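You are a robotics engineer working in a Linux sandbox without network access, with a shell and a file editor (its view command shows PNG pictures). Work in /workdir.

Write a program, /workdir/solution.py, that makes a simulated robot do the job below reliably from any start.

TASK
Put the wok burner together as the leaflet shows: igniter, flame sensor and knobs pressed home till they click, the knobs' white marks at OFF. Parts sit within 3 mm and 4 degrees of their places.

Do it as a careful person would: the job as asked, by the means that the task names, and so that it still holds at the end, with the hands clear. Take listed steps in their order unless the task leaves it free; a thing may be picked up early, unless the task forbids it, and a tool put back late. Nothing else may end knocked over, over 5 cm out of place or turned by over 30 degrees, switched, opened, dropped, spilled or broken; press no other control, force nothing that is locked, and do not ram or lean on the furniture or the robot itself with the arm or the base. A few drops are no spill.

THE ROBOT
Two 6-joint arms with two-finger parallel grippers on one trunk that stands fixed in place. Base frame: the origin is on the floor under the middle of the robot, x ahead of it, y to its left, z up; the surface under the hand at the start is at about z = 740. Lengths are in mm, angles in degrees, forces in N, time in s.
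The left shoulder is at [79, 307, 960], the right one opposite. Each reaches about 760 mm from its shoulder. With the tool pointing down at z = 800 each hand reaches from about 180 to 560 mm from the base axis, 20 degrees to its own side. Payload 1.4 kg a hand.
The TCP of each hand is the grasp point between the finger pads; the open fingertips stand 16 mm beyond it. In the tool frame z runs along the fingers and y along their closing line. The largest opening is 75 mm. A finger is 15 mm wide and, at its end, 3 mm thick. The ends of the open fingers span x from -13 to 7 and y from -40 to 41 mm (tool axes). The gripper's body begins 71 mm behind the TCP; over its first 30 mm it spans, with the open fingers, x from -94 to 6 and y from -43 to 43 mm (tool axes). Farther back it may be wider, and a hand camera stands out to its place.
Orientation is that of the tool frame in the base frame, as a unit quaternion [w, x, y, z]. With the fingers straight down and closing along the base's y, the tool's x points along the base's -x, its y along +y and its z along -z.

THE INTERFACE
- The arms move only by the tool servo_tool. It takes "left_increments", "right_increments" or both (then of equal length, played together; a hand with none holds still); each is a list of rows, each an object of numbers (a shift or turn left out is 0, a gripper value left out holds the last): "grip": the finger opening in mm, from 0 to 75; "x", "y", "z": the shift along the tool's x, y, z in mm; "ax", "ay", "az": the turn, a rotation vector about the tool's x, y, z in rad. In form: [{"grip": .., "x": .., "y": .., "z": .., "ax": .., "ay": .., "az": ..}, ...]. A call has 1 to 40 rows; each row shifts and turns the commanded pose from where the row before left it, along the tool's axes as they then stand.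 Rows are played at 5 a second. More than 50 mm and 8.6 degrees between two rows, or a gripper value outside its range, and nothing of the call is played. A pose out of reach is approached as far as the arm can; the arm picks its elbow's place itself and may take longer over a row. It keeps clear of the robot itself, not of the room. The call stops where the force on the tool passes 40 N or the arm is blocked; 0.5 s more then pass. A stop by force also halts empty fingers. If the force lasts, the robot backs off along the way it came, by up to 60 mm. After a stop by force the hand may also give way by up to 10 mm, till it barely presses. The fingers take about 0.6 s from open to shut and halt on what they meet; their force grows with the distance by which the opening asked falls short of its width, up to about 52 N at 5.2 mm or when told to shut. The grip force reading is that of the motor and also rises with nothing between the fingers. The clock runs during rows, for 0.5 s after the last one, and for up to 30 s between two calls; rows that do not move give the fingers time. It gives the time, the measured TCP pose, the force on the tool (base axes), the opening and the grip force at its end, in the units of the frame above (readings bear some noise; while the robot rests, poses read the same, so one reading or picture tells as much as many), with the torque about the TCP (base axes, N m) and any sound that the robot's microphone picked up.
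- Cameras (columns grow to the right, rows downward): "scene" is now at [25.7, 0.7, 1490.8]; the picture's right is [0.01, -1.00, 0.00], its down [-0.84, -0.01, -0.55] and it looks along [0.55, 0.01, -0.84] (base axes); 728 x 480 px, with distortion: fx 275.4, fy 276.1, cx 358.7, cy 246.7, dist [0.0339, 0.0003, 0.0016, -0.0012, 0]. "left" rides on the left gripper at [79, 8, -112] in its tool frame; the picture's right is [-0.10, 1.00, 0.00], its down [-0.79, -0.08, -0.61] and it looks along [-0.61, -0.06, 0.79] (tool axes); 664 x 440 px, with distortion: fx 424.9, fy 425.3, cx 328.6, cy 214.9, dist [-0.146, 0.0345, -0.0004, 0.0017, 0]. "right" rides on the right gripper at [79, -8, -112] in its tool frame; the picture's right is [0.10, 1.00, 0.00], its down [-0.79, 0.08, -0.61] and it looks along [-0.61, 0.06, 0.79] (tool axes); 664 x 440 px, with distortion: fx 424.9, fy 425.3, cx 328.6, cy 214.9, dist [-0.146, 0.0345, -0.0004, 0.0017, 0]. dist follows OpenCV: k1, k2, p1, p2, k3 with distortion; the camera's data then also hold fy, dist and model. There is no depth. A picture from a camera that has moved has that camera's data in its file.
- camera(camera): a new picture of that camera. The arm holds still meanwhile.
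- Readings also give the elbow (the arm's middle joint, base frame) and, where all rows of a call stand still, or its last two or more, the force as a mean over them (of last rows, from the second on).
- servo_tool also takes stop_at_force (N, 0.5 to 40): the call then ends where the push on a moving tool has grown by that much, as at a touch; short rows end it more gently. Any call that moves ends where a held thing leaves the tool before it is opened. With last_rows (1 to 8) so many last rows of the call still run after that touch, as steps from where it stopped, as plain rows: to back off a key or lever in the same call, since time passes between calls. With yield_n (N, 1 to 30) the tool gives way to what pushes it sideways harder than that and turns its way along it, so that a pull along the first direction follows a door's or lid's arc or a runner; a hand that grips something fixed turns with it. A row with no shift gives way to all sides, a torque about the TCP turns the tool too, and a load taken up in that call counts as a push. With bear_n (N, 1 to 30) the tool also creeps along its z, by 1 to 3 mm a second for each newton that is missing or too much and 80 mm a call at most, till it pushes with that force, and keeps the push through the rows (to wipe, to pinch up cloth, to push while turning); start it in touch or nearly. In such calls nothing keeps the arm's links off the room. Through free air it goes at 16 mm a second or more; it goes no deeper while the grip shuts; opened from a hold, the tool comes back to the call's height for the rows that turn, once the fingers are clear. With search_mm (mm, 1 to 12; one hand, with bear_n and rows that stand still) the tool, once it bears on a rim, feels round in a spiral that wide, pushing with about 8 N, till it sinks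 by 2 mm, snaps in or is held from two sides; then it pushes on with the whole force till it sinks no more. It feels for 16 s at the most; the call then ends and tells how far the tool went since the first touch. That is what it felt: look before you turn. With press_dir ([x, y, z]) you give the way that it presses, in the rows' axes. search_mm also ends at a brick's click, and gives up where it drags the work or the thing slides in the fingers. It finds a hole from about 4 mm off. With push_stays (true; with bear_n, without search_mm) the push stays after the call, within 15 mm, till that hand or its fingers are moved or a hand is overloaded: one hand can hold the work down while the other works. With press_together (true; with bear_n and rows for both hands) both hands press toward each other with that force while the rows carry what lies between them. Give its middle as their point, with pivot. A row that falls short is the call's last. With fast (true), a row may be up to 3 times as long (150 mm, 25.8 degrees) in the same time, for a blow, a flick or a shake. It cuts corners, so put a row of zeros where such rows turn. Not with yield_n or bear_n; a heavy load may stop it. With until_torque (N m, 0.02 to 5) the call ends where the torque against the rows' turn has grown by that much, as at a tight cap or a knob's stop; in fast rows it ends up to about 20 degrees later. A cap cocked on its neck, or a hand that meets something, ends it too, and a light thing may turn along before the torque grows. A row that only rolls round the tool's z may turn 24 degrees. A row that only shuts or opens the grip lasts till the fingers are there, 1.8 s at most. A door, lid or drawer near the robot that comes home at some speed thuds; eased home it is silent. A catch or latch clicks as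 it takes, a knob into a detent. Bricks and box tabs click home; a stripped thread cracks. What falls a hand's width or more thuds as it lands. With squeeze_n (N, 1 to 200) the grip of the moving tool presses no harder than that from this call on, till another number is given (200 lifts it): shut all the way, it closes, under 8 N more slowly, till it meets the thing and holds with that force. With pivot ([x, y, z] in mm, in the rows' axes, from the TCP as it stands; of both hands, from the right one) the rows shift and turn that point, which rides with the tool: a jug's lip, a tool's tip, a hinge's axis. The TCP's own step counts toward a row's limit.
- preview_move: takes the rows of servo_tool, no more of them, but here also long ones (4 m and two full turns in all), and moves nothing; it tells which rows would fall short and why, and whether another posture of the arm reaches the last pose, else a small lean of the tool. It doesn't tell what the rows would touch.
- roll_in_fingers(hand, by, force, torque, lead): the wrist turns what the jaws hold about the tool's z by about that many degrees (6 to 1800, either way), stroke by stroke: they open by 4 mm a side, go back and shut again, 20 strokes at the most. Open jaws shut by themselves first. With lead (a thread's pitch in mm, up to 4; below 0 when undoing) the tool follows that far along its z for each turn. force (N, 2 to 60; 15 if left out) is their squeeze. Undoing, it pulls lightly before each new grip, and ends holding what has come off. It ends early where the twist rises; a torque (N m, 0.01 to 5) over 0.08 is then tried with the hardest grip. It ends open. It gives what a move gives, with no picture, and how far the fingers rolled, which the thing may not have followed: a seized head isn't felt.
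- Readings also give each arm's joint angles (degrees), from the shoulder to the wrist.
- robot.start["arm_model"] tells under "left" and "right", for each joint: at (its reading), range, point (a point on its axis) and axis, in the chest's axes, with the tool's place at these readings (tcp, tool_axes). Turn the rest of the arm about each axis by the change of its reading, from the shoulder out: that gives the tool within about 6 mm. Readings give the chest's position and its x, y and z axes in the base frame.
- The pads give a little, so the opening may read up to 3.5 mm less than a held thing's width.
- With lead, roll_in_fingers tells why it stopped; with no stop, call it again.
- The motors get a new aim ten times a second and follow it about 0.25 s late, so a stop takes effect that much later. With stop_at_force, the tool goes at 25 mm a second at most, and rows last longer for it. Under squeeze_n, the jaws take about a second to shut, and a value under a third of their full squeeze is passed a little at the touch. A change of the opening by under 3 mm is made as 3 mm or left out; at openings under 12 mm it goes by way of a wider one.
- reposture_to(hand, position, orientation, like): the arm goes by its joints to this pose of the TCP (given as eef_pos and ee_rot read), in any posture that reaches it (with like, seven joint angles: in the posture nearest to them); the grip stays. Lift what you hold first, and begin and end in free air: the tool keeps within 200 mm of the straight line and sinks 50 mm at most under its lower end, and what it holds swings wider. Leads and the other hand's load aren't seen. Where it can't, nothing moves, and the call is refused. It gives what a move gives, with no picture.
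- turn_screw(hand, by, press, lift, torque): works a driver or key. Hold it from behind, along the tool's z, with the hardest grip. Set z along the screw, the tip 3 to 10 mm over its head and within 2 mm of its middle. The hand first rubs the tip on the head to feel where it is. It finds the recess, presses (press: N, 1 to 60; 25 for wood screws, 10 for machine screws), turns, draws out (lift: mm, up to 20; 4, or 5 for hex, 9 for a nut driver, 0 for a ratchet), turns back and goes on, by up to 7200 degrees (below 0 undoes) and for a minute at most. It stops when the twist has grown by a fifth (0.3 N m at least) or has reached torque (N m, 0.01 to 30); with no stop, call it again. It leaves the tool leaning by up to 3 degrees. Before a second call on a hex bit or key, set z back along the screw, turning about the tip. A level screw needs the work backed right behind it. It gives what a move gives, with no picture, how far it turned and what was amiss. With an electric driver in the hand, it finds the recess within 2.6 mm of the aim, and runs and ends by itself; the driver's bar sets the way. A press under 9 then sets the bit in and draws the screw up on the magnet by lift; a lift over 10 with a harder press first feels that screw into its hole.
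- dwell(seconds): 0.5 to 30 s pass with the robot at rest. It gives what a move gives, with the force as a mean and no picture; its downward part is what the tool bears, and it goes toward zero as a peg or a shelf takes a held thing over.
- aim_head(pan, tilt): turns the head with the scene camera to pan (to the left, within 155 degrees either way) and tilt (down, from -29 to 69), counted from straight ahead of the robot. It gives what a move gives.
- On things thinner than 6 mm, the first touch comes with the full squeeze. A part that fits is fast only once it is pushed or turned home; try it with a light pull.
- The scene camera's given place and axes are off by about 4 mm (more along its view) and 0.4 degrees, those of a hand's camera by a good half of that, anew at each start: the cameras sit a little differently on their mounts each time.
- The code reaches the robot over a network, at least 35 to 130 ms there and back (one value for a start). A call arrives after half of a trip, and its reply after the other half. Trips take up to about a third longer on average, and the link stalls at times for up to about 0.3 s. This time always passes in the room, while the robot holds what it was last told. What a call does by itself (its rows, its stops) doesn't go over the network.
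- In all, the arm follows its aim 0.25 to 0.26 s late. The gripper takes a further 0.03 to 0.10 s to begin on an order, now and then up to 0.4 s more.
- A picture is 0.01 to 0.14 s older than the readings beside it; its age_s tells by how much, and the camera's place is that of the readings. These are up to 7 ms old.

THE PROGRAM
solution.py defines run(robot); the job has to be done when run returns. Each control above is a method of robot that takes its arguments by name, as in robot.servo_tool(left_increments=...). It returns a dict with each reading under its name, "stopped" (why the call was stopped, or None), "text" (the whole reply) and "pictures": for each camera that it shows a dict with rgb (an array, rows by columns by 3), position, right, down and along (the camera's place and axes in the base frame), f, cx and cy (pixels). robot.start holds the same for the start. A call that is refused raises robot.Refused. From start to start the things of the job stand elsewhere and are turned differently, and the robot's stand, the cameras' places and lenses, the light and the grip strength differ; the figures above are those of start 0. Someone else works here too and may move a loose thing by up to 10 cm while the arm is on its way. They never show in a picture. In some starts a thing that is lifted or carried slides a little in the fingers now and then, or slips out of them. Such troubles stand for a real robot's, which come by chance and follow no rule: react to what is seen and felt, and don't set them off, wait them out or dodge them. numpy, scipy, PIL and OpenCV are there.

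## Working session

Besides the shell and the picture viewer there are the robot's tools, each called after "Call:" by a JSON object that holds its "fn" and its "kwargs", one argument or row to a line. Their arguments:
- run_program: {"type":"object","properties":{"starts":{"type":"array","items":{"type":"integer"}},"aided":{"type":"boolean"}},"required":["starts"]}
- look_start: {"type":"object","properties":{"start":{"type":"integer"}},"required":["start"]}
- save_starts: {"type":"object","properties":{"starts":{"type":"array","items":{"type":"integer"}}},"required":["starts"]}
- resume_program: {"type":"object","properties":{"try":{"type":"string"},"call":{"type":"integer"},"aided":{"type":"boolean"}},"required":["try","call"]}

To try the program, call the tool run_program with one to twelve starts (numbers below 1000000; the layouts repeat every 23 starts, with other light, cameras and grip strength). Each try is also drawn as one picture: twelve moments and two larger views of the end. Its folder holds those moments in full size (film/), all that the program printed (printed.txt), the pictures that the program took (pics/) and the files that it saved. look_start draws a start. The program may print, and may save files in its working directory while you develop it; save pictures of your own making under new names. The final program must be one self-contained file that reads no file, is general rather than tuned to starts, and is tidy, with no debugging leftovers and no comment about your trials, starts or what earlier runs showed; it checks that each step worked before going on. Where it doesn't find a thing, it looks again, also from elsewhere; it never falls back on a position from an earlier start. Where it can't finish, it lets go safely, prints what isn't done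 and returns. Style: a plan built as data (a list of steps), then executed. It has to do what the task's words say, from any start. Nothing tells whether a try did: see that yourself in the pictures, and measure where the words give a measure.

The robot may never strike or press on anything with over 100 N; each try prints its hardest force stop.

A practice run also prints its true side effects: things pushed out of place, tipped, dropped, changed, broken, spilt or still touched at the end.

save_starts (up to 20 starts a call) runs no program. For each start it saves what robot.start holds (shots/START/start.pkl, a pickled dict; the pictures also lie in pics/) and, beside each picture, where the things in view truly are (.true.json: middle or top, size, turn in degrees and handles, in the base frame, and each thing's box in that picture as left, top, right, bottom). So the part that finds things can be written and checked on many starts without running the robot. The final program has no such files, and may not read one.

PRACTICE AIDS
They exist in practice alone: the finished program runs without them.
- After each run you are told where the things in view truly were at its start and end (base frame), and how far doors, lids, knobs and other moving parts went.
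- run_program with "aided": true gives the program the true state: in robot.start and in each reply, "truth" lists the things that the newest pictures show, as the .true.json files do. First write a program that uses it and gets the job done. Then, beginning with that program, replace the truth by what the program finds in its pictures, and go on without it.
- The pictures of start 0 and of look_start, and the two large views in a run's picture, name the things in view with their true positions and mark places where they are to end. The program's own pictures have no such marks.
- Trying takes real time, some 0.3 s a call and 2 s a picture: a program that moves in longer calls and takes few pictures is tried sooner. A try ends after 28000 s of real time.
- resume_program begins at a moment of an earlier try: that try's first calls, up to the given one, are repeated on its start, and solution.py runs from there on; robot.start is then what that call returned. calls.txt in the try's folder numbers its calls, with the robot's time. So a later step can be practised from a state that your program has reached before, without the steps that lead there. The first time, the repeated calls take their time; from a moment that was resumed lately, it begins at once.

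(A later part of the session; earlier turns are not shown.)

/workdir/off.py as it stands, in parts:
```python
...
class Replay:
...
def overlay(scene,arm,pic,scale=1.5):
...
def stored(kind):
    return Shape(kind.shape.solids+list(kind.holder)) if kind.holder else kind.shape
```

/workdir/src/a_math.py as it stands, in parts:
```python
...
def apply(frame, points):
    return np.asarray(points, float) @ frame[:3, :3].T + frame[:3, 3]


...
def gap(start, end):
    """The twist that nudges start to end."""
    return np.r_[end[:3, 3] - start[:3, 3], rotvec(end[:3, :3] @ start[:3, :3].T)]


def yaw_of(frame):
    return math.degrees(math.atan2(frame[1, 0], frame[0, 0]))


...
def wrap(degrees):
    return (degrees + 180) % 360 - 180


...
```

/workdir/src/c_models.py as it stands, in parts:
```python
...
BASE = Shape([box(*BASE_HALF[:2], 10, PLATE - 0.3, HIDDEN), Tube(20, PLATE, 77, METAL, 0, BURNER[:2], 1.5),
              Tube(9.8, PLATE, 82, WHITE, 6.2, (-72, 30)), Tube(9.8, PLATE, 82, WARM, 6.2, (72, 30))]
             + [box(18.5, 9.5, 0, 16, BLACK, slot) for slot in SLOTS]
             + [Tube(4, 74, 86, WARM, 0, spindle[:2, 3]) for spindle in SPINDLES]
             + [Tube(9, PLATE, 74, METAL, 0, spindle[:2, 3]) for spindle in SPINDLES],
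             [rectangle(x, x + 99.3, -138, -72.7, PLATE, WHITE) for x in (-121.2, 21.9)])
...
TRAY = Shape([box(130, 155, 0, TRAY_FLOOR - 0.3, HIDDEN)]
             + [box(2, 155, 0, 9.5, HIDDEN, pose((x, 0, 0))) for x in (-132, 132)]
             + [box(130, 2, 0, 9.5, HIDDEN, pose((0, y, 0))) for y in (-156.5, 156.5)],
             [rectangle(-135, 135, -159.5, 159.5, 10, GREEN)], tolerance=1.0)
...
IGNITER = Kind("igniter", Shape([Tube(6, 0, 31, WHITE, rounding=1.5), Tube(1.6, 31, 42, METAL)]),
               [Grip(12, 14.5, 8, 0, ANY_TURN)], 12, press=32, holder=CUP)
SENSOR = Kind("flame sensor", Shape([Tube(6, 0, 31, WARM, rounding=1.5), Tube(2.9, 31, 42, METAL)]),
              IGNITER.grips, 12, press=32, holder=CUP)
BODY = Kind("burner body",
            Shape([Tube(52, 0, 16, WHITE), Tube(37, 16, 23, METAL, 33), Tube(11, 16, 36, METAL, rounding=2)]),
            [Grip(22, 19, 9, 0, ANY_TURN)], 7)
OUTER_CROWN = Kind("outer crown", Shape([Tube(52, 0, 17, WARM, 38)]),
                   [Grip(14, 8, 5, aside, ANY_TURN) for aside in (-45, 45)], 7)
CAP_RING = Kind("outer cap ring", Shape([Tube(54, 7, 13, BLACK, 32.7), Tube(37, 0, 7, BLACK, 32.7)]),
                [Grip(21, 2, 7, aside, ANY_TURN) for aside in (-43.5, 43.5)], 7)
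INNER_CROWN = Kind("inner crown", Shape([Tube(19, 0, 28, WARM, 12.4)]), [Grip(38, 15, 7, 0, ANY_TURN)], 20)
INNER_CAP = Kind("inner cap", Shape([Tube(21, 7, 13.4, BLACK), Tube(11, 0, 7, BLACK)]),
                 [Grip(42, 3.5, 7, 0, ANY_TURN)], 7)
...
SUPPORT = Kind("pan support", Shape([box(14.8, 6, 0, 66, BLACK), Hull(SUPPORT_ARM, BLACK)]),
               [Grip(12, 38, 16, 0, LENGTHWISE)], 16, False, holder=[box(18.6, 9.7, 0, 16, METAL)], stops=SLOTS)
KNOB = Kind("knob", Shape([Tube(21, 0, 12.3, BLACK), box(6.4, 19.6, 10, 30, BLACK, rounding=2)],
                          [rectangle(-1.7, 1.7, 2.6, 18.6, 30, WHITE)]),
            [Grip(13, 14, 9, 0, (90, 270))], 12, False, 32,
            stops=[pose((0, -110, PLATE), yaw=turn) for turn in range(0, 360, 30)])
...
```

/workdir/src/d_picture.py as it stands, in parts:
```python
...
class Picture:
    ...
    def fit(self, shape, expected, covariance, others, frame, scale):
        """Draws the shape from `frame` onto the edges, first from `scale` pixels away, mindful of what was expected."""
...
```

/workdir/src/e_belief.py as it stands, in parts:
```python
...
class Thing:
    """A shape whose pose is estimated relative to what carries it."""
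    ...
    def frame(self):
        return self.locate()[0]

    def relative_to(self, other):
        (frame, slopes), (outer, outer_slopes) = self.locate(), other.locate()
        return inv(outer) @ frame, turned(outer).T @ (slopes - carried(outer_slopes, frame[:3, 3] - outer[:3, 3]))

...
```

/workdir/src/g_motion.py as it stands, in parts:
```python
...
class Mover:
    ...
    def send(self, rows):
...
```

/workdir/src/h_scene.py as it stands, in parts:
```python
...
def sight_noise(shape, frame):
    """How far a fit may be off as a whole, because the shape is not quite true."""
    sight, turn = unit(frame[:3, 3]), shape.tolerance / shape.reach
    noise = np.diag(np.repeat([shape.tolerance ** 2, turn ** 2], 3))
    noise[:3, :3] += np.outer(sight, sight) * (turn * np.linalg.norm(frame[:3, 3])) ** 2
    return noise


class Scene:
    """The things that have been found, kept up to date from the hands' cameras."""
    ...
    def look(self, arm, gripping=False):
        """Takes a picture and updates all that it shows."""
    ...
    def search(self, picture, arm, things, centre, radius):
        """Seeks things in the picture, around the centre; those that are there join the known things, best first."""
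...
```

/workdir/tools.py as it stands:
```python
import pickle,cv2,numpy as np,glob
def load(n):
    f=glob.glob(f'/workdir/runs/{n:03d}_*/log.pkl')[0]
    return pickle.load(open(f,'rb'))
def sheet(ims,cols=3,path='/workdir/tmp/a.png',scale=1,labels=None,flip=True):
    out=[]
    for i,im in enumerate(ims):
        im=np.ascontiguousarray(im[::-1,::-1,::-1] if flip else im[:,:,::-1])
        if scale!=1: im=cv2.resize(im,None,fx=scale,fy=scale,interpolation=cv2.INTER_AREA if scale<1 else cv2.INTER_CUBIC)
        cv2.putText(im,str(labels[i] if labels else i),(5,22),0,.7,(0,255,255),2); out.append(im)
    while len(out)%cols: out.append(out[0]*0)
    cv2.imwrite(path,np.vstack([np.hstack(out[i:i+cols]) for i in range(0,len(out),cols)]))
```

Call:
{"fn": "run_program", "kwargs": {
  "starts": [23,27,43,45,33],
  "aided": true
}}

```text
start 23: the program ran to its end; ended at 36 s after 20 calls; force stops 0; side effects: none; picture: runs/013_start23/film.png
truly, at the start (base frame, mm): wok burner base middle [607.0, -52.0, 783.0], turned -99.0 degrees; burner body middle [580.0, 212.0, 762.0], turned -89.0 degrees; outer crown middle [420.0, 209.0, 752.0], turned -89.0 degrees; outer cap ring middle [497.0, 333.0, 750.0], turned -89.0 degrees; inner crown middle [607.0, 347.0, 758.0], turned -89.0 degrees; inner cap middle [382.0, 343.0, 751.0], turned -89.0 degrees; pan support middle [449.0, -300.0, 777.0], turned -91.0 degrees; pan support middle [448.0, -419.0, 777.0], turned -91.0 degrees; pan support middle [524.0, -300.0, 777.0], turned -91.0 degrees; pan support middle [523.0, -420.0, 777.0], turned -91.0 degrees; igniter pin middle [379.0, -296.0, 765.0], turned -91.0 degrees; flame sensor middle [378.0, -396.0, 765.0], turned -91.0 degrees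; gas knob middle [787.0, -281.0, 755.0], turned 121.0 degrees; gas knob middle [599.0, -445.0, 759.0], turned 145.0 degrees; burner parts tray middle [483.0, -357.0, 750.0], turned -91.0 degrees; burner parts tray middle [494.0, 265.0, 745.0], turned -89.0 degrees
truly, at the end (base frame, mm): wok burner base middle [607.0, -52.0, 783.0], turned -99.0 degrees; burner body middle [580.0, 212.0, 762.0], turned -89.0 degrees; outer crown middle [420.0, 209.0, 752.0], turned -89.0 degrees; outer cap ring middle [497.0, 333.0, 750.0], turned -89.0 degrees; inner crown middle [607.0, 347.0, 758.0], turned -89.0 degrees; inner cap middle [382.0, 343.0, 751.0], turned -89.0 degrees; pan support middle [449.0, -300.0, 777.0], turned -91.0 degrees; pan support middle [448.0, -419.0, 777.0], turned -91.0 degrees; pan support middle [524.0, -300.0, 777.0], turned -91.0 degrees; pan support middle [523.0, -420.0, 777.0], turned -91.0 degrees; igniter pin middle [379.0, -296.0, 765.0], turned -91.0 degrees; flame sensor middle [378.0, -396.0, 765.0], turned -91.0 degrees; gas knob middle [787.0, -281.0, 755.0], turned 121.0 degrees; gas knob middle [599.0, -445.0, 759.0], turned 145.0 degrees; burner parts tray middle [483.0, -357.0, 750.0], turned -91.0 degrees; burner parts tray middle [494.0, 265.0, 745.0], turned -89.0 degrees

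start 27: the program ran to its end; ended at 40 s after 20 calls; force stops 0; side effects: none; picture: runs/013_start27/film.png
truly, at the start (base frame, mm): wok burner base middle [625.0, 51.0, 783.0], turned 177.0 degrees; burner body middle [580.0, 300.0, 762.0], turned -90.0 degrees; outer crown middle [420.0, 300.0, 752.0], turned -90.0 degrees; outer cap ring middle [500.0, 423.0, 750.0], turned -90.0 degrees; inner crown middle [610.0, 435.0, 758.0], turned -90.0 degrees; inner cap middle [385.0, 435.0, 751.0], turned -90.0 degrees; pan support middle [460.0, -198.0, 777.0], turned -90.0 degrees; pan support middle [460.0, -318.0, 777.0], turned -90.0 degrees; pan support middle [535.0, -198.0, 777.0], turned -90.0 degrees; pan support middle [535.0, -318.0, 777.0], turned -90.0 degrees; igniter pin middle [390.0, -195.0, 765.0], turned -90.0 degrees; flame sensor middle [390.0, -295.0, 765.0], turned -90.0 degrees; gas knob middle [622.0, -210.0, 759.0], turned 42.0 degrees; gas knob middle [731.0, -224.0, 755.0], turned 60.0 degrees; burner parts tray middle [495.0, 355.0, 745.0], turned -90.0 degrees; burner parts tray middle [495.0, -255.0, 750.0], turned -90.0 degrees
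truly, at the end (base frame, mm): wok burner base middle [625.0, 51.0, 783.0], turned 177.0 degrees; burner body middle [580.0, 300.0, 762.0], turned -90.0 degrees; outer crown middle [420.0, 300.0, 752.0], turned -90.0 degrees; outer cap ring middle [500.0, 423.0, 750.0], turned -90.0 degrees; inner crown middle [610.0, 435.0, 758.0], turned -90.0 degrees; inner cap middle [385.0, 435.0, 751.0], turned -90.0 degrees; pan support middle [460.0, -198.0, 777.0], turned -90.0 degrees; pan support middle [460.0, -318.0, 777.0], turned -90.0 degrees; pan support middle [535.0, -198.0, 777.0], turned -90.0 degrees; pan support middle [535.0, -318.0, 777.0], turned -90.0 degrees; igniter pin middle [390.0, -195.0, 765.0], turned -90.0 degrees; flame sensor middle [390.0, -295.0, 765.0], turned -90.0 degrees; gas knob middle [622.0, -210.0, 759.0], turned 42.0 degrees; gas knob middle [731.0, -224.0, 755.0], turned 60.0 degrees; burner parts tray middle [495.0, -255.0, 750.0], turned -90.0 degrees; burner parts tray middle [495.0, 355.0, 745.0], turned -90.0 degrees

start 43: the program crashed; ended at 20 s after 11 calls; force stops 0; side effects: none; picture: runs/013_start43/film.png
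truly, at the start (base frame, mm): wok burner base middle [606.0, 150.0, 783.0], turned -93.0 degrees; burner body middle [572.0, 395.0, 762.0], turned -90.0 degrees; outer crown middle [412.0, 395.0, 752.0], turned -90.0 degrees; outer cap ring middle [493.0, 518.0, 750.0], turned -90.0 degrees; inner crown middle [603.0, 530.0, 758.0], turned -90.0 degrees; inner cap middle [378.0, 530.0, 751.0], turned -90.0 degrees; pan support middle [460.0, -98.0, 777.0], turned -90.0 degrees; pan support middle [460.0, -218.0, 777.0], turned -90.0 degrees; pan support middle [535.0, -98.0, 777.0], turned -90.0 degrees; pan support middle [535.0, -218.0, 777.0], turned -90.0 degrees; igniter pin middle [390.0, -95.0, 765.0], turned -90.0 degrees; flame sensor middle [390.0, -195.0, 765.0], turned -90.0 degrees; gas knob middle [627.0, -132.0, 759.0], turned -12.0 degrees; gas knob middle [754.0, -211.0, 755.0], turned 7.0 degrees; burner parts tray middle [487.0, 450.0, 745.0], turned -90.0 degrees
truly, at the end (base frame, mm): wok burner base middle [606.0, 150.0, 783.0], turned -93.0 degrees; burner body middle [572.0, 395.0, 762.0], turned -90.0 degrees; outer crown middle [412.0, 395.0, 752.0], turned -90.0 degrees; outer cap ring middle [493.0, 518.0, 750.0], turned -90.0 degrees; inner cap middle [378.0, 530.0, 751.0], turned -90.0 degrees; pan support middle [460.0, -98.0, 777.0], turned -90.0 degrees; pan support middle [460.0, -218.0, 777.0], turned -90.0 degrees; pan support middle [535.0, -98.0, 777.0], turned -90.0 degrees; pan support middle [535.0, -218.0, 777.0], turned -90.0 degrees; igniter pin middle [390.0, -95.0, 765.0], turned -90.0 degrees; flame sensor middle [390.0, -195.0, 765.0], turned -90.0 degrees; gas knob middle [627.0, -132.0, 759.0], turned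 -12.0 degrees; gas knob middle [754.0, -211.0, 755.0], turned 7.0 degrees; burner parts tray middle [487.0, 450.0, 745.0], turned -90.0 degrees
Traceback (most recent call last):
  File "solution.py", line 990, in run
    scene.look_at(arm,np.array([500,sg*300.+50,TABLE]),500)
    ~~~~~~~~~~~~~^^^^^^^^^^^^^^^^^^^^^^^^^^^^^^^^^^^^^^^^^^
  File "solution.py", line 911, in look_at
    self.mover.travel(arm, tool)
    ~~~~~~~~~~~~~~~~~^^^^^^^^^^^
  File "solution.py", line 800, in travel
    ends = raised(arm.aim), raised(goal)
           ~~~~~~^^^^^^^^^
  File "solution.py", line 790, in raised
    return arm.in_reach(shifted(aim, max(TRAVEL_HEIGHT - apply(aim, points)[:, 2].min(), 0) * UP))
           ~~~~~~~~~~~~^^^^^^^^^^^^^^^^^^^^^^^^^^^^^^^^^^^^^^^^^^^^^^^^^^^^^^^^^^^^^^^^^^^^^^^^^^^
  File "solution.py", line 713, in in_reach
    raise Failed("a pose is out of reach")
<run_path>.Failed: a pose is out of reach

start 45: the program ran to its end; ended at 39 s after 20 calls; force stops 0; side effects: none; picture: runs/013_start45/film.png
truly, at the start (base frame, mm): wok burner base middle [658.0, 53.0, 783.0], turned 5.0 degrees; burner body middle [593.0, 302.0, 762.0], turned -90.0 degrees; outer crown middle [433.0, 301.0, 752.0], turned -90.0 degrees; outer cap ring middle [512.0, 425.0, 750.0], turned -90.0 degrees; inner crown middle [622.0, 438.0, 758.0], turned -90.0 degrees; inner cap middle [397.0, 436.0, 751.0], turned -90.0 degrees; pan support middle [460.0, -198.0, 777.0], turned -90.0 degrees; pan support middle [460.0, -318.0, 777.0], turned -90.0 degrees; pan support middle [535.0, -198.0, 777.0], turned -90.0 degrees; pan support middle [535.0, -318.0, 777.0], turned -90.0 degrees; igniter pin middle [390.0, -195.0, 765.0], turned -90.0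 degrees; flame sensor middle [390.0, -295.0, 765.0], turned -90.0 degrees; gas knob middle [624.0, -154.0, 759.0], turned 19.0 degrees; gas knob middle [608.0, -241.0, 759.0], turned -40.0 degrees; burner parts tray middle [508.0, 357.0, 745.0], turned -90.0 degrees; burner parts tray middle [495.0, -255.0, 750.0], turned -90.0 degrees
truly, at the end (base frame, mm): wok burner base middle [658.0, 53.0, 783.0], turned 5.0 degrees; burner body middle [593.0, 302.0, 762.0], turned -90.0 degrees; outer crown middle [433.0, 301.0, 752.0], turned -90.0 degrees; outer cap ring middle [512.0, 425.0, 750.0], turned -90.0 degrees; inner crown middle [622.0, 438.0, 758.0], turned -90.0 degrees; inner cap middle [397.0, 436.0, 751.0], turned -90.0 degrees; pan support middle [460.0, -198.0, 777.0], turned -90.0 degrees; pan support middle [460.0, -318.0, 777.0], turned -90.0 degrees; pan support middle [535.0, -198.0, 777.0], turned -90.0 degrees; pan support middle [535.0, -318.0, 777.0], turned -90.0 degrees; igniter pin middle [390.0, -195.0, 765.0], turned -90.0 degrees; flame sensor middle [390.0, -295.0, 765.0], turned -90.0 degrees; gas knob middle [624.0, -154.0, 759.0], turned 19.0 degrees; gas knob middle [608.0, -241.0, 759.0], turned -40.0 degrees; burner parts tray middle [495.0, -255.0, 750.0], turned -90.0 degrees; burner parts tray middle [508.0, 357.0, 745.0], turned -90.0 degrees

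start 33: the program ran to its end; ended at 39 s after 20 calls; force stops 0; side effects: none; picture: runs/013_start33/film.png
truly, at the start (base frame, mm): wok burner base middle [637.0, 48.0, 783.0], turned -95.0 degrees; burner body middle [592.0, 311.0, 762.0], turned -88.0 degrees; outer crown middle [433.0, 291.0, 752.0], turned 107.0 degrees; outer cap ring middle [508.0, 432.0, 750.0], turned -88.0 degrees; inner crown middle [618.0, 447.0, 758.0], turned -88.0 degrees; inner cap middle [393.0, 440.0, 751.0], turned -88.0 degrees; pan support middle [460.0, -198.0, 777.0], turned -90.0 degrees; pan support middle [460.0, -318.0, 777.0], turned -90.0 degrees; pan support middle [535.0, -198.0, 777.0], turned -90.0 degrees; pan support middle [535.0, -318.0, 777.0], turned -90.0 degrees; igniter pin middle [390.0, -195.0, 765.0], turned -90.0 degrees; flame sensor middle [390.0, -295.0, 765.0], turned -90.0 degrees; gas knob middle [610.0, -237.0, 759.0], turned 89.0 degrees; gas knob middle [599.0, -344.0, 759.0], turned 71.0 degrees; burner parts tray middle [505.0, 363.0, 745.0], turned -88.0 degrees; burner parts tray middle [495.0, -255.0, 750.0], turned -90.0 degrees
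truly, at the end (base frame, mm): wok burner base middle [637.0, 48.0, 783.0], turned -95.0 degrees; burner body middle [592.0, 311.0, 762.0], turned -88.0 degrees; outer crown middle [433.0, 291.0, 752.0], turned 107.0 degrees; outer cap ring middle [508.0, 432.0, 750.0], turned -88.0 degrees; inner crown middle [618.0, 447.0, 758.0], turned -88.0 degrees; inner cap middle [393.0, 440.0, 751.0], turned -88.0 degrees; pan support middle [460.0, -198.0, 777.0], turned -90.0 degrees; pan support middle [460.0, -318.0, 777.0], turned -90.0 degrees; pan support middle [535.0, -198.0, 777.0], turned -90.0 degrees; pan support middle [535.0, -318.0, 777.0], turned -90.0 degrees; igniter pin middle [390.0, -195.0, 765.0], turned -90.0 degrees; flame sensor middle [390.0, -295.0, 765.0], turned -90.0 degrees; gas knob middle [610.0, -237.0, 759.0], turned 89.0 degrees; gas knob middle [599.0, -344.0, 759.0], turned 71.0 degrees; burner parts tray middle [495.0, -255.0, 750.0], turned -90.0 degrees; burner parts tray middle [505.0, 363.0, 745.0], turned -88.0 degrees
```

```bash
cd /workdir && cat > t5.py <<'E'
from off import *
ims=[]
def report(sc,T):
    o=[]
    for t in sc.things:
        f=t.frame();c=apply(f,(-22.5,0,0) if t.kind is SUPPORT else (0,0,0));g=min(T,key=lambda g:np.linalg.norm(g['centre'][:2]-c[:2]))
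        n=t.kind.name if t.kind else ('tray' if t.shape is TRAY else 'base')
        o.append('%s%s %s %.0f'%(n[-7:],'' if n in g['name'] else '!!'+g['name'],(c[:2]-g['centre'][:2]).round(0),wrap(yaw_of(f)-g['yaw']) if not t.is_round else 0))
    print('  ',len(o),'; '.join(o))
ol=Scene.learn
def learn(s,arm,t,fit):
    e,sl=t.relative_to(arm.camera);C=sl@s.belief.covariance@sl.T+sight_noise(t.shape,e);g=gap(e,fit.frame);t.m=math.sqrt(g@np.linalg.pinv(C)@g);ol(s,arm,t,fit)
Scene.learn=learn
for st in map(int,sys.argv[1:]):
    r=Replay(13,st);sc=Scene(r);print('START',st)
    S={k.name:stored(k) for k in (BODY,OUTER_CROWN,CAP_RING,INNER_CROWN,INNER_CAP,SUPPORT,IGNITER,SENSOR,KNOB)}
    todo=[Thing(sc.belief,S[k.name],k) for k in [BODY,OUTER_CROWN,CAP_RING,INNER_CROWN,INNER_CAP]+[SUPPORT]*4+[IGNITER,SENSOR,KNOB,KNOB]];base=Thing(sc.belief,BASE)
    for arm,sg in zip(sc.mover.arms,(1,-1)):
        tray=Thing(sc.belief,TRAY);sc.mover.send({arm:[]})
        for v in range(4):
            sc.mover.send({arm:[]});t0=time.time();pic=sc.look(arm);t1=time.time()
            if tray not in sc.things:
                sc.search(pic,arm,[tray],np.array([480,sg*320.,0]),240)
                if tray in sc.things: sc.trays.append(tray)
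            t2=time.time()
            if tray in sc.trays and v in(1,2): sc.search(pic,arm,[t for t in todo if t not in sc.things],tray.frame()[:3,3]*[1,1,0]+[100*(v-1),0,0],180)
            if v==3 and base not in sc.things: sc.search(pic,arm,[base],np.array([600,50.,0]),200)
            print(' ',arm.side[0],v,'%.1f %.1f %.1f s'%(t1-t0,t2-t1,time.time()-t2),'f%.2f'%arm.fingers.score,' '.join('-' if t.score is None else '%.2f/%.0f'%(t.score,t.m) for t in sc.things))
            ims.append(overlay(sc,arm,pic,1))
        sc.mover.send({arm:[]})
    report(sc,list(r.truth.values()))
sheet(ims[:8],3,flip=False,scale=.9)
E
python t5.py 23 27 43 > tmp/o1 & python t5.py 45 33 > tmp/o2; wait; cat tmp/o1 tmp/o2
```

```text
START 23
  l 0 0.1 1.1 0.0 s f0.81 0.94/3
  l 1 0.1 0.0 8.3 s f0.45 0.94/1 0.98/1 0.98/1 0.90/1
  l 2 0.2 0.0 7.5 s f0.96 0.89/1 0.93/1 - 0.80/3 0.82/2
  l 3 0.2 0.0 2.6 s f0.96 0.95/0 - - - 0.78/1 0.93/1
  r 0 0.4 1.1 0.0 s f0.90 0.70/1 0.94/3 - - 0.88/1 0.79/3 0.97/1
  r 1 0.2 0.0 5.8 s f0.89 0.04/1 0.91/4 - 0.00/3 - 0.84/5 0.95/2 0.97/1 0.96/1 0.94/1 0.94/1
  r 2 0.2 0.0 6.4 s f0.96 - - - - - 0.90/5 0.84/3 0.97/5 0.49/1 - 0.86/2 0.89/1
  r 3 0.3 0.0 0.0 s f0.82 0.81/2 0.97/2 0.89/0 0.97/1 0.70/2 0.81/3 - - - - - -
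   12 tray [-18.   6.] -179; r crown [-15.   5.] 0; ner cap [-18.   4.] 0; ap ring [-18.   8.] 0; er body [-15.   9.] 0; base [-9. 10.] 1; tray [0. 8.] -178; support [-1.  8.] 2; support [-1.  8.] 2; igniter [-2.  5.] 0; support [2. 6.] 2; support [2. 8.] 2
START 27
  l 0 0.0 0.9 0.0 s f0.95 0.94/1
  l 1 0.0 0.0 8.4 s f0.96 0.97/2 0.98/2 0.95/1 0.90/1
  l 2 0.1 0.0 8.6 s f0.94 0.95/2 - 0.91/1 0.90/1 0.94/0
  l 3 0.0 0.0 2.4 s f0.96 0.90/1 - - - - 0.97/1
  r 0 0.3 1.1 0.0 s f0.69 - - - - - 0.89/4 0.94/1
  r 1 0.2 0.0 7.7 s f0.85 - - - - - - 0.92/2 0.98/1 0.97/1 0.97/1 0.95/0
  r 2 0.2 0.0 6.9 s f0.96 - - - - - 0.83/2 0.90/1 0.92/1 0.91/1 0.95/1 - 0.98/1 0.81/1
  r 3 0.4 0.0 0.0 s f0.96 0.79/2 - 0.95/2 0.94/0 0.76/2 0.82/2 0.91/1 - - - - - 0.93/2
   13 tray [-3. -3.] 180; ner cap [-1. -2.] 0; r crown [-1. -3.] 0; ap ring [-1. -3.] 0; r crown [-1. -3.] 0; base [-2. -4.] 0; tray [-5. -4.] 180; support [-3. -4.] -0; support [-4. -4.] -0; support [-3. -4.] -0; igniter [-4. -4.] 0; support [-3. -4.] -0; knob [-3. -4.] -3
START 45
  l 0 0.1 0.9 0.0 s f0.96 0.92/2
  l 1 0.1 0.0 8.0 s f0.67 0.87/3 0.98/2 0.97/2 0.93/2
  l 2 0.1 0.0 7.9 s f0.96 0.96/2 - 0.93/2 0.88/2 0.97/0
  l 3 0.1 0.0 2.7 s f0.96 0.90/0 - - - - 0.94/1
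  r 0 0.5 1.0 0.0 s f0.74 0.69/1 - - - - 0.87/2 0.93/1
  r 1 0.1 0.0 7.3 s f0.94 - - - - - - 0.93/2 0.99/2 0.98/2 0.96/1 0.90/0
  r 2 0.2 0.0 7.2 s f0.46 - - - - - 0.89/2 0.85/1 0.89/2 0.95/1 0.92/1 - 0.98/1 0.82/0
  r 3 0.3 0.0 0.0 s f0.94 0.73/3 - 0.97/2 0.97/1 0.85/2 0.85/1 0.76/1 - - - - - 0.81/1
   13 tray [-1.  7.] -178; ner cap [1. 6.] 0; r crown [3. 6.] 0; ap ring [1. 7.] 0; r crown [1. 9.] 0; base [8. 9.] 1; tray [12.  7.] -179; support [15.  5.] 1; support [12.  6.] 1; support [15.  7.] 1; igniter [12.  4.] 0; support [13.  7.] 1; knob [12.  9.] -2
START 33
  l 0 0.0 0.9 0.0 s f0.96 0.90/1
  l 1 0.1 0.0 8.5 s f0.95 0.97/2 0.98/1 0.97/1 0.88/1
  l 2 0.2 0.0 7.7 s f0.96 0.96/2 - 0.94/2 0.94/2 0.98/1
  l 3 0.0 0.0 2.2 s f0.96 0.90/1 - - - - 0.95/2
  r 0 0.4 1.1 0.0 s f0.85 0.67/1 - - - - 0.75/4 0.96/2
  r 1 0.2 0.0 7.4 s f0.96 - - - - - - 0.94/2 0.98/3 0.93/1 0.91/1 0.82/2 0.84/1 0.77/0
  r 2 0.2 0.0 6.4 s f0.79 - - - - - 0.80/2 0.96/3 0.96/2 0.89/4 - 0.88/2 0.87/3 - 0.98/1
  r 3 0.4 0.0 0.0 s f0.96 0.78/2 - 0.94/1 0.93/1 0.72/1 0.75/6 0.81/1 - - - - - - -
   14 tray [  6. -15.] 177; ner cap [ 10. -11.] 0; r crown [  5. -13.] 0; ap ring [ 10. -16.] 0; r crown [ 10. -19.] 0; base [ -2. -21.] -1; tray [-11. -13.] 178; support [ -8. -11.] -2; support [-12. -11.] -2; igniter [-8. -9.] 0; knob [-14. -17.] 3; support [-12. -14.] -3;  sensor [-16. -13.] 0; support [ -8. -14.] -2Traceback (most recent call last):
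  File "/workdir/t5.py", line 15, in <module>
    r=Replay(13,st);sc=Scene(r);print('START',st)
  File "/workdir/off.py", line 14, in __init__
    def __init__(s,run,start=None): s.start,s.log=rec(run,start)[:2];s.i=0;s.truth={}
                                                  ~~~^^^^^^^^^^^
  File "/workdir/off.py", line 7, in rec
    f=glob.glob(f'/workdir/runs/{run:03d}_start{"*" if start is None else start}/rec.pkl')[0]
      ~~~~~~~~~~~~~~~~~~~~~~~~~~~~~~~~~~~~~~~~~~~~~~~~~~~~~~~~~~~~~~~~~~~~~~~~~~~~~~~~~~~~^^^
IndexError: list index out of range
```

View /workdir/tmp/a.png

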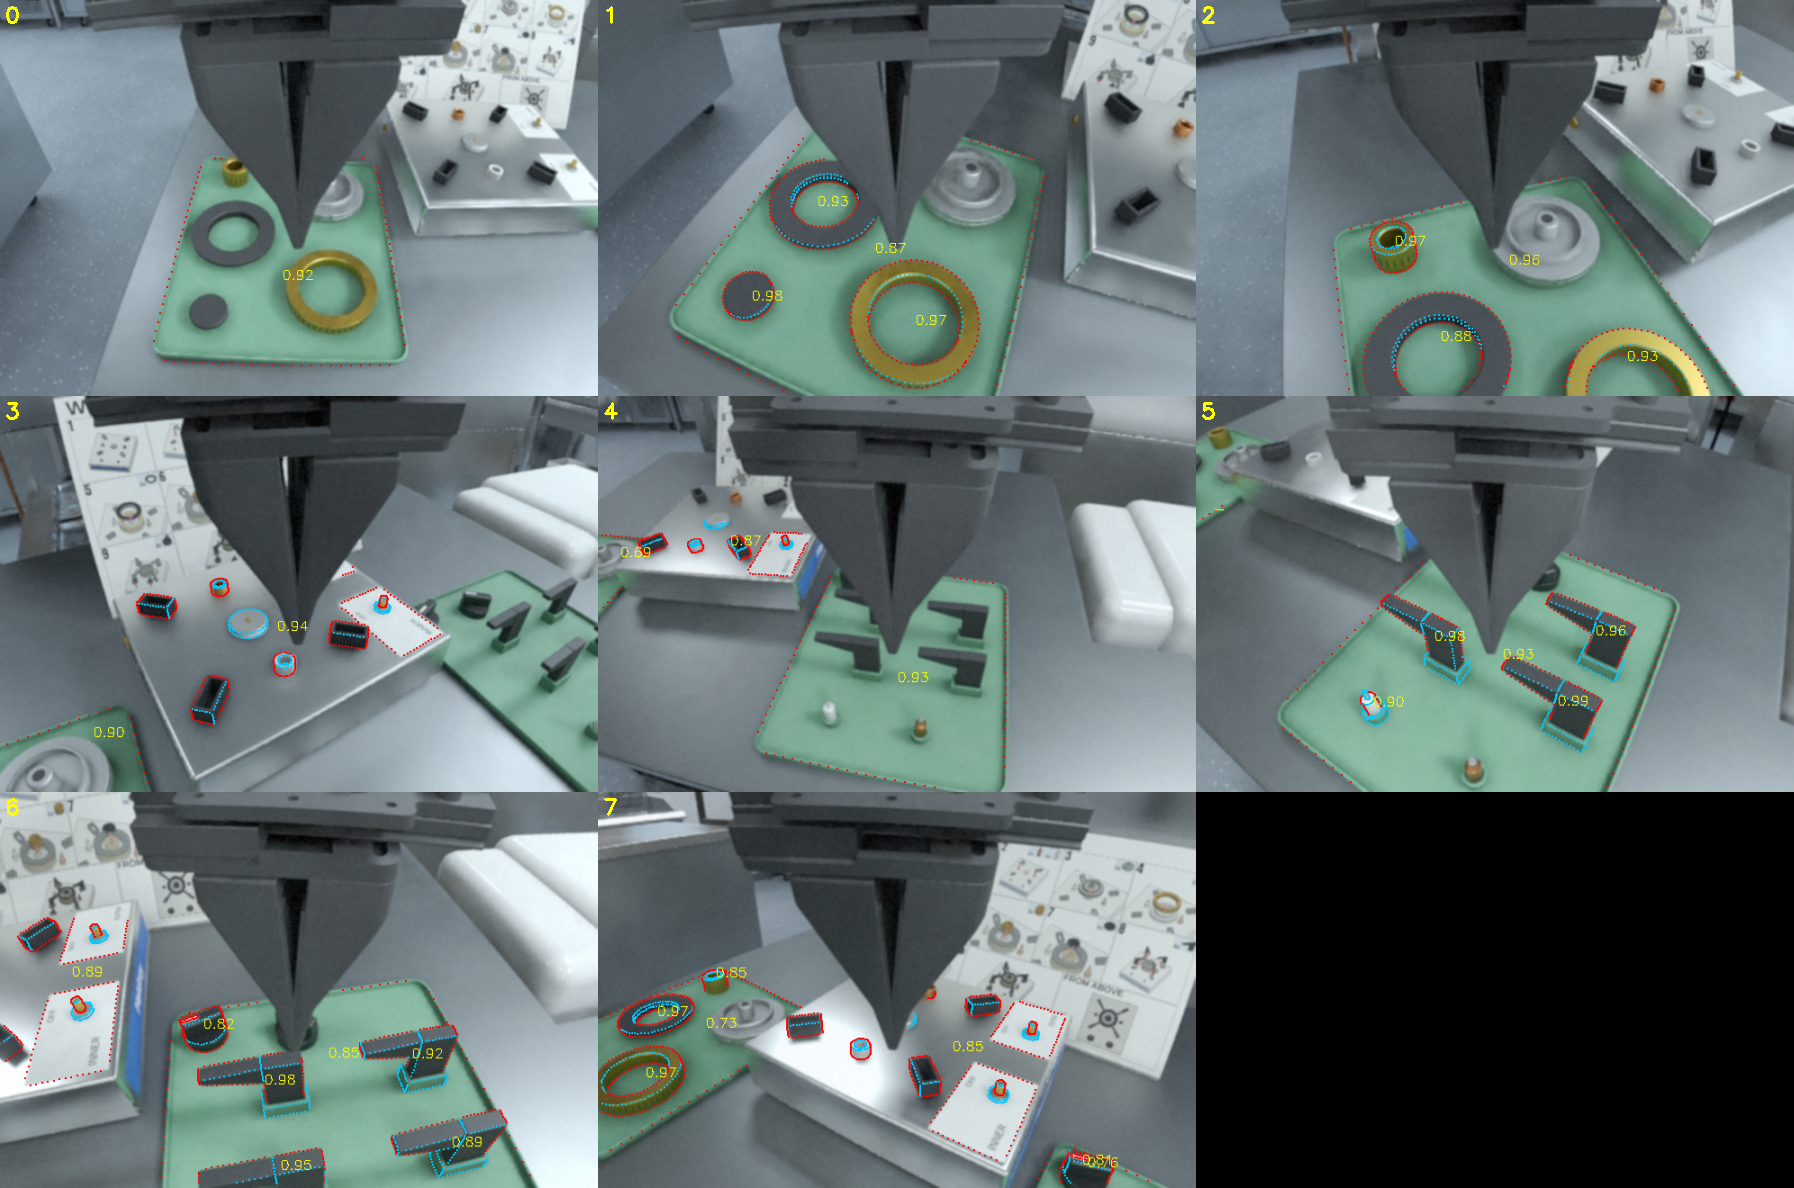

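```bash
cd /workdir && ls && wc -l src/*
```

```text
ba0.py
dev_survey.py
e1.py
e2.py
kin.py
lib0.py
meas.py
meas2.py
off.py
pics
runs
shots
solution.py
src
start0
t1.py
t2.py
t3.py
t4.py
t5.py
tmp
tools.py
   83 src/a_math.py
  170 src/b_solids.py
   96 src/c_models.py
  132 src/d_picture.py
   96 src/e_belief.py
  138 src/f_arm.py
   97 src/g_motion.py
  158 src/h_scene.py
   14 src/zz_rec.py
  984 total
```

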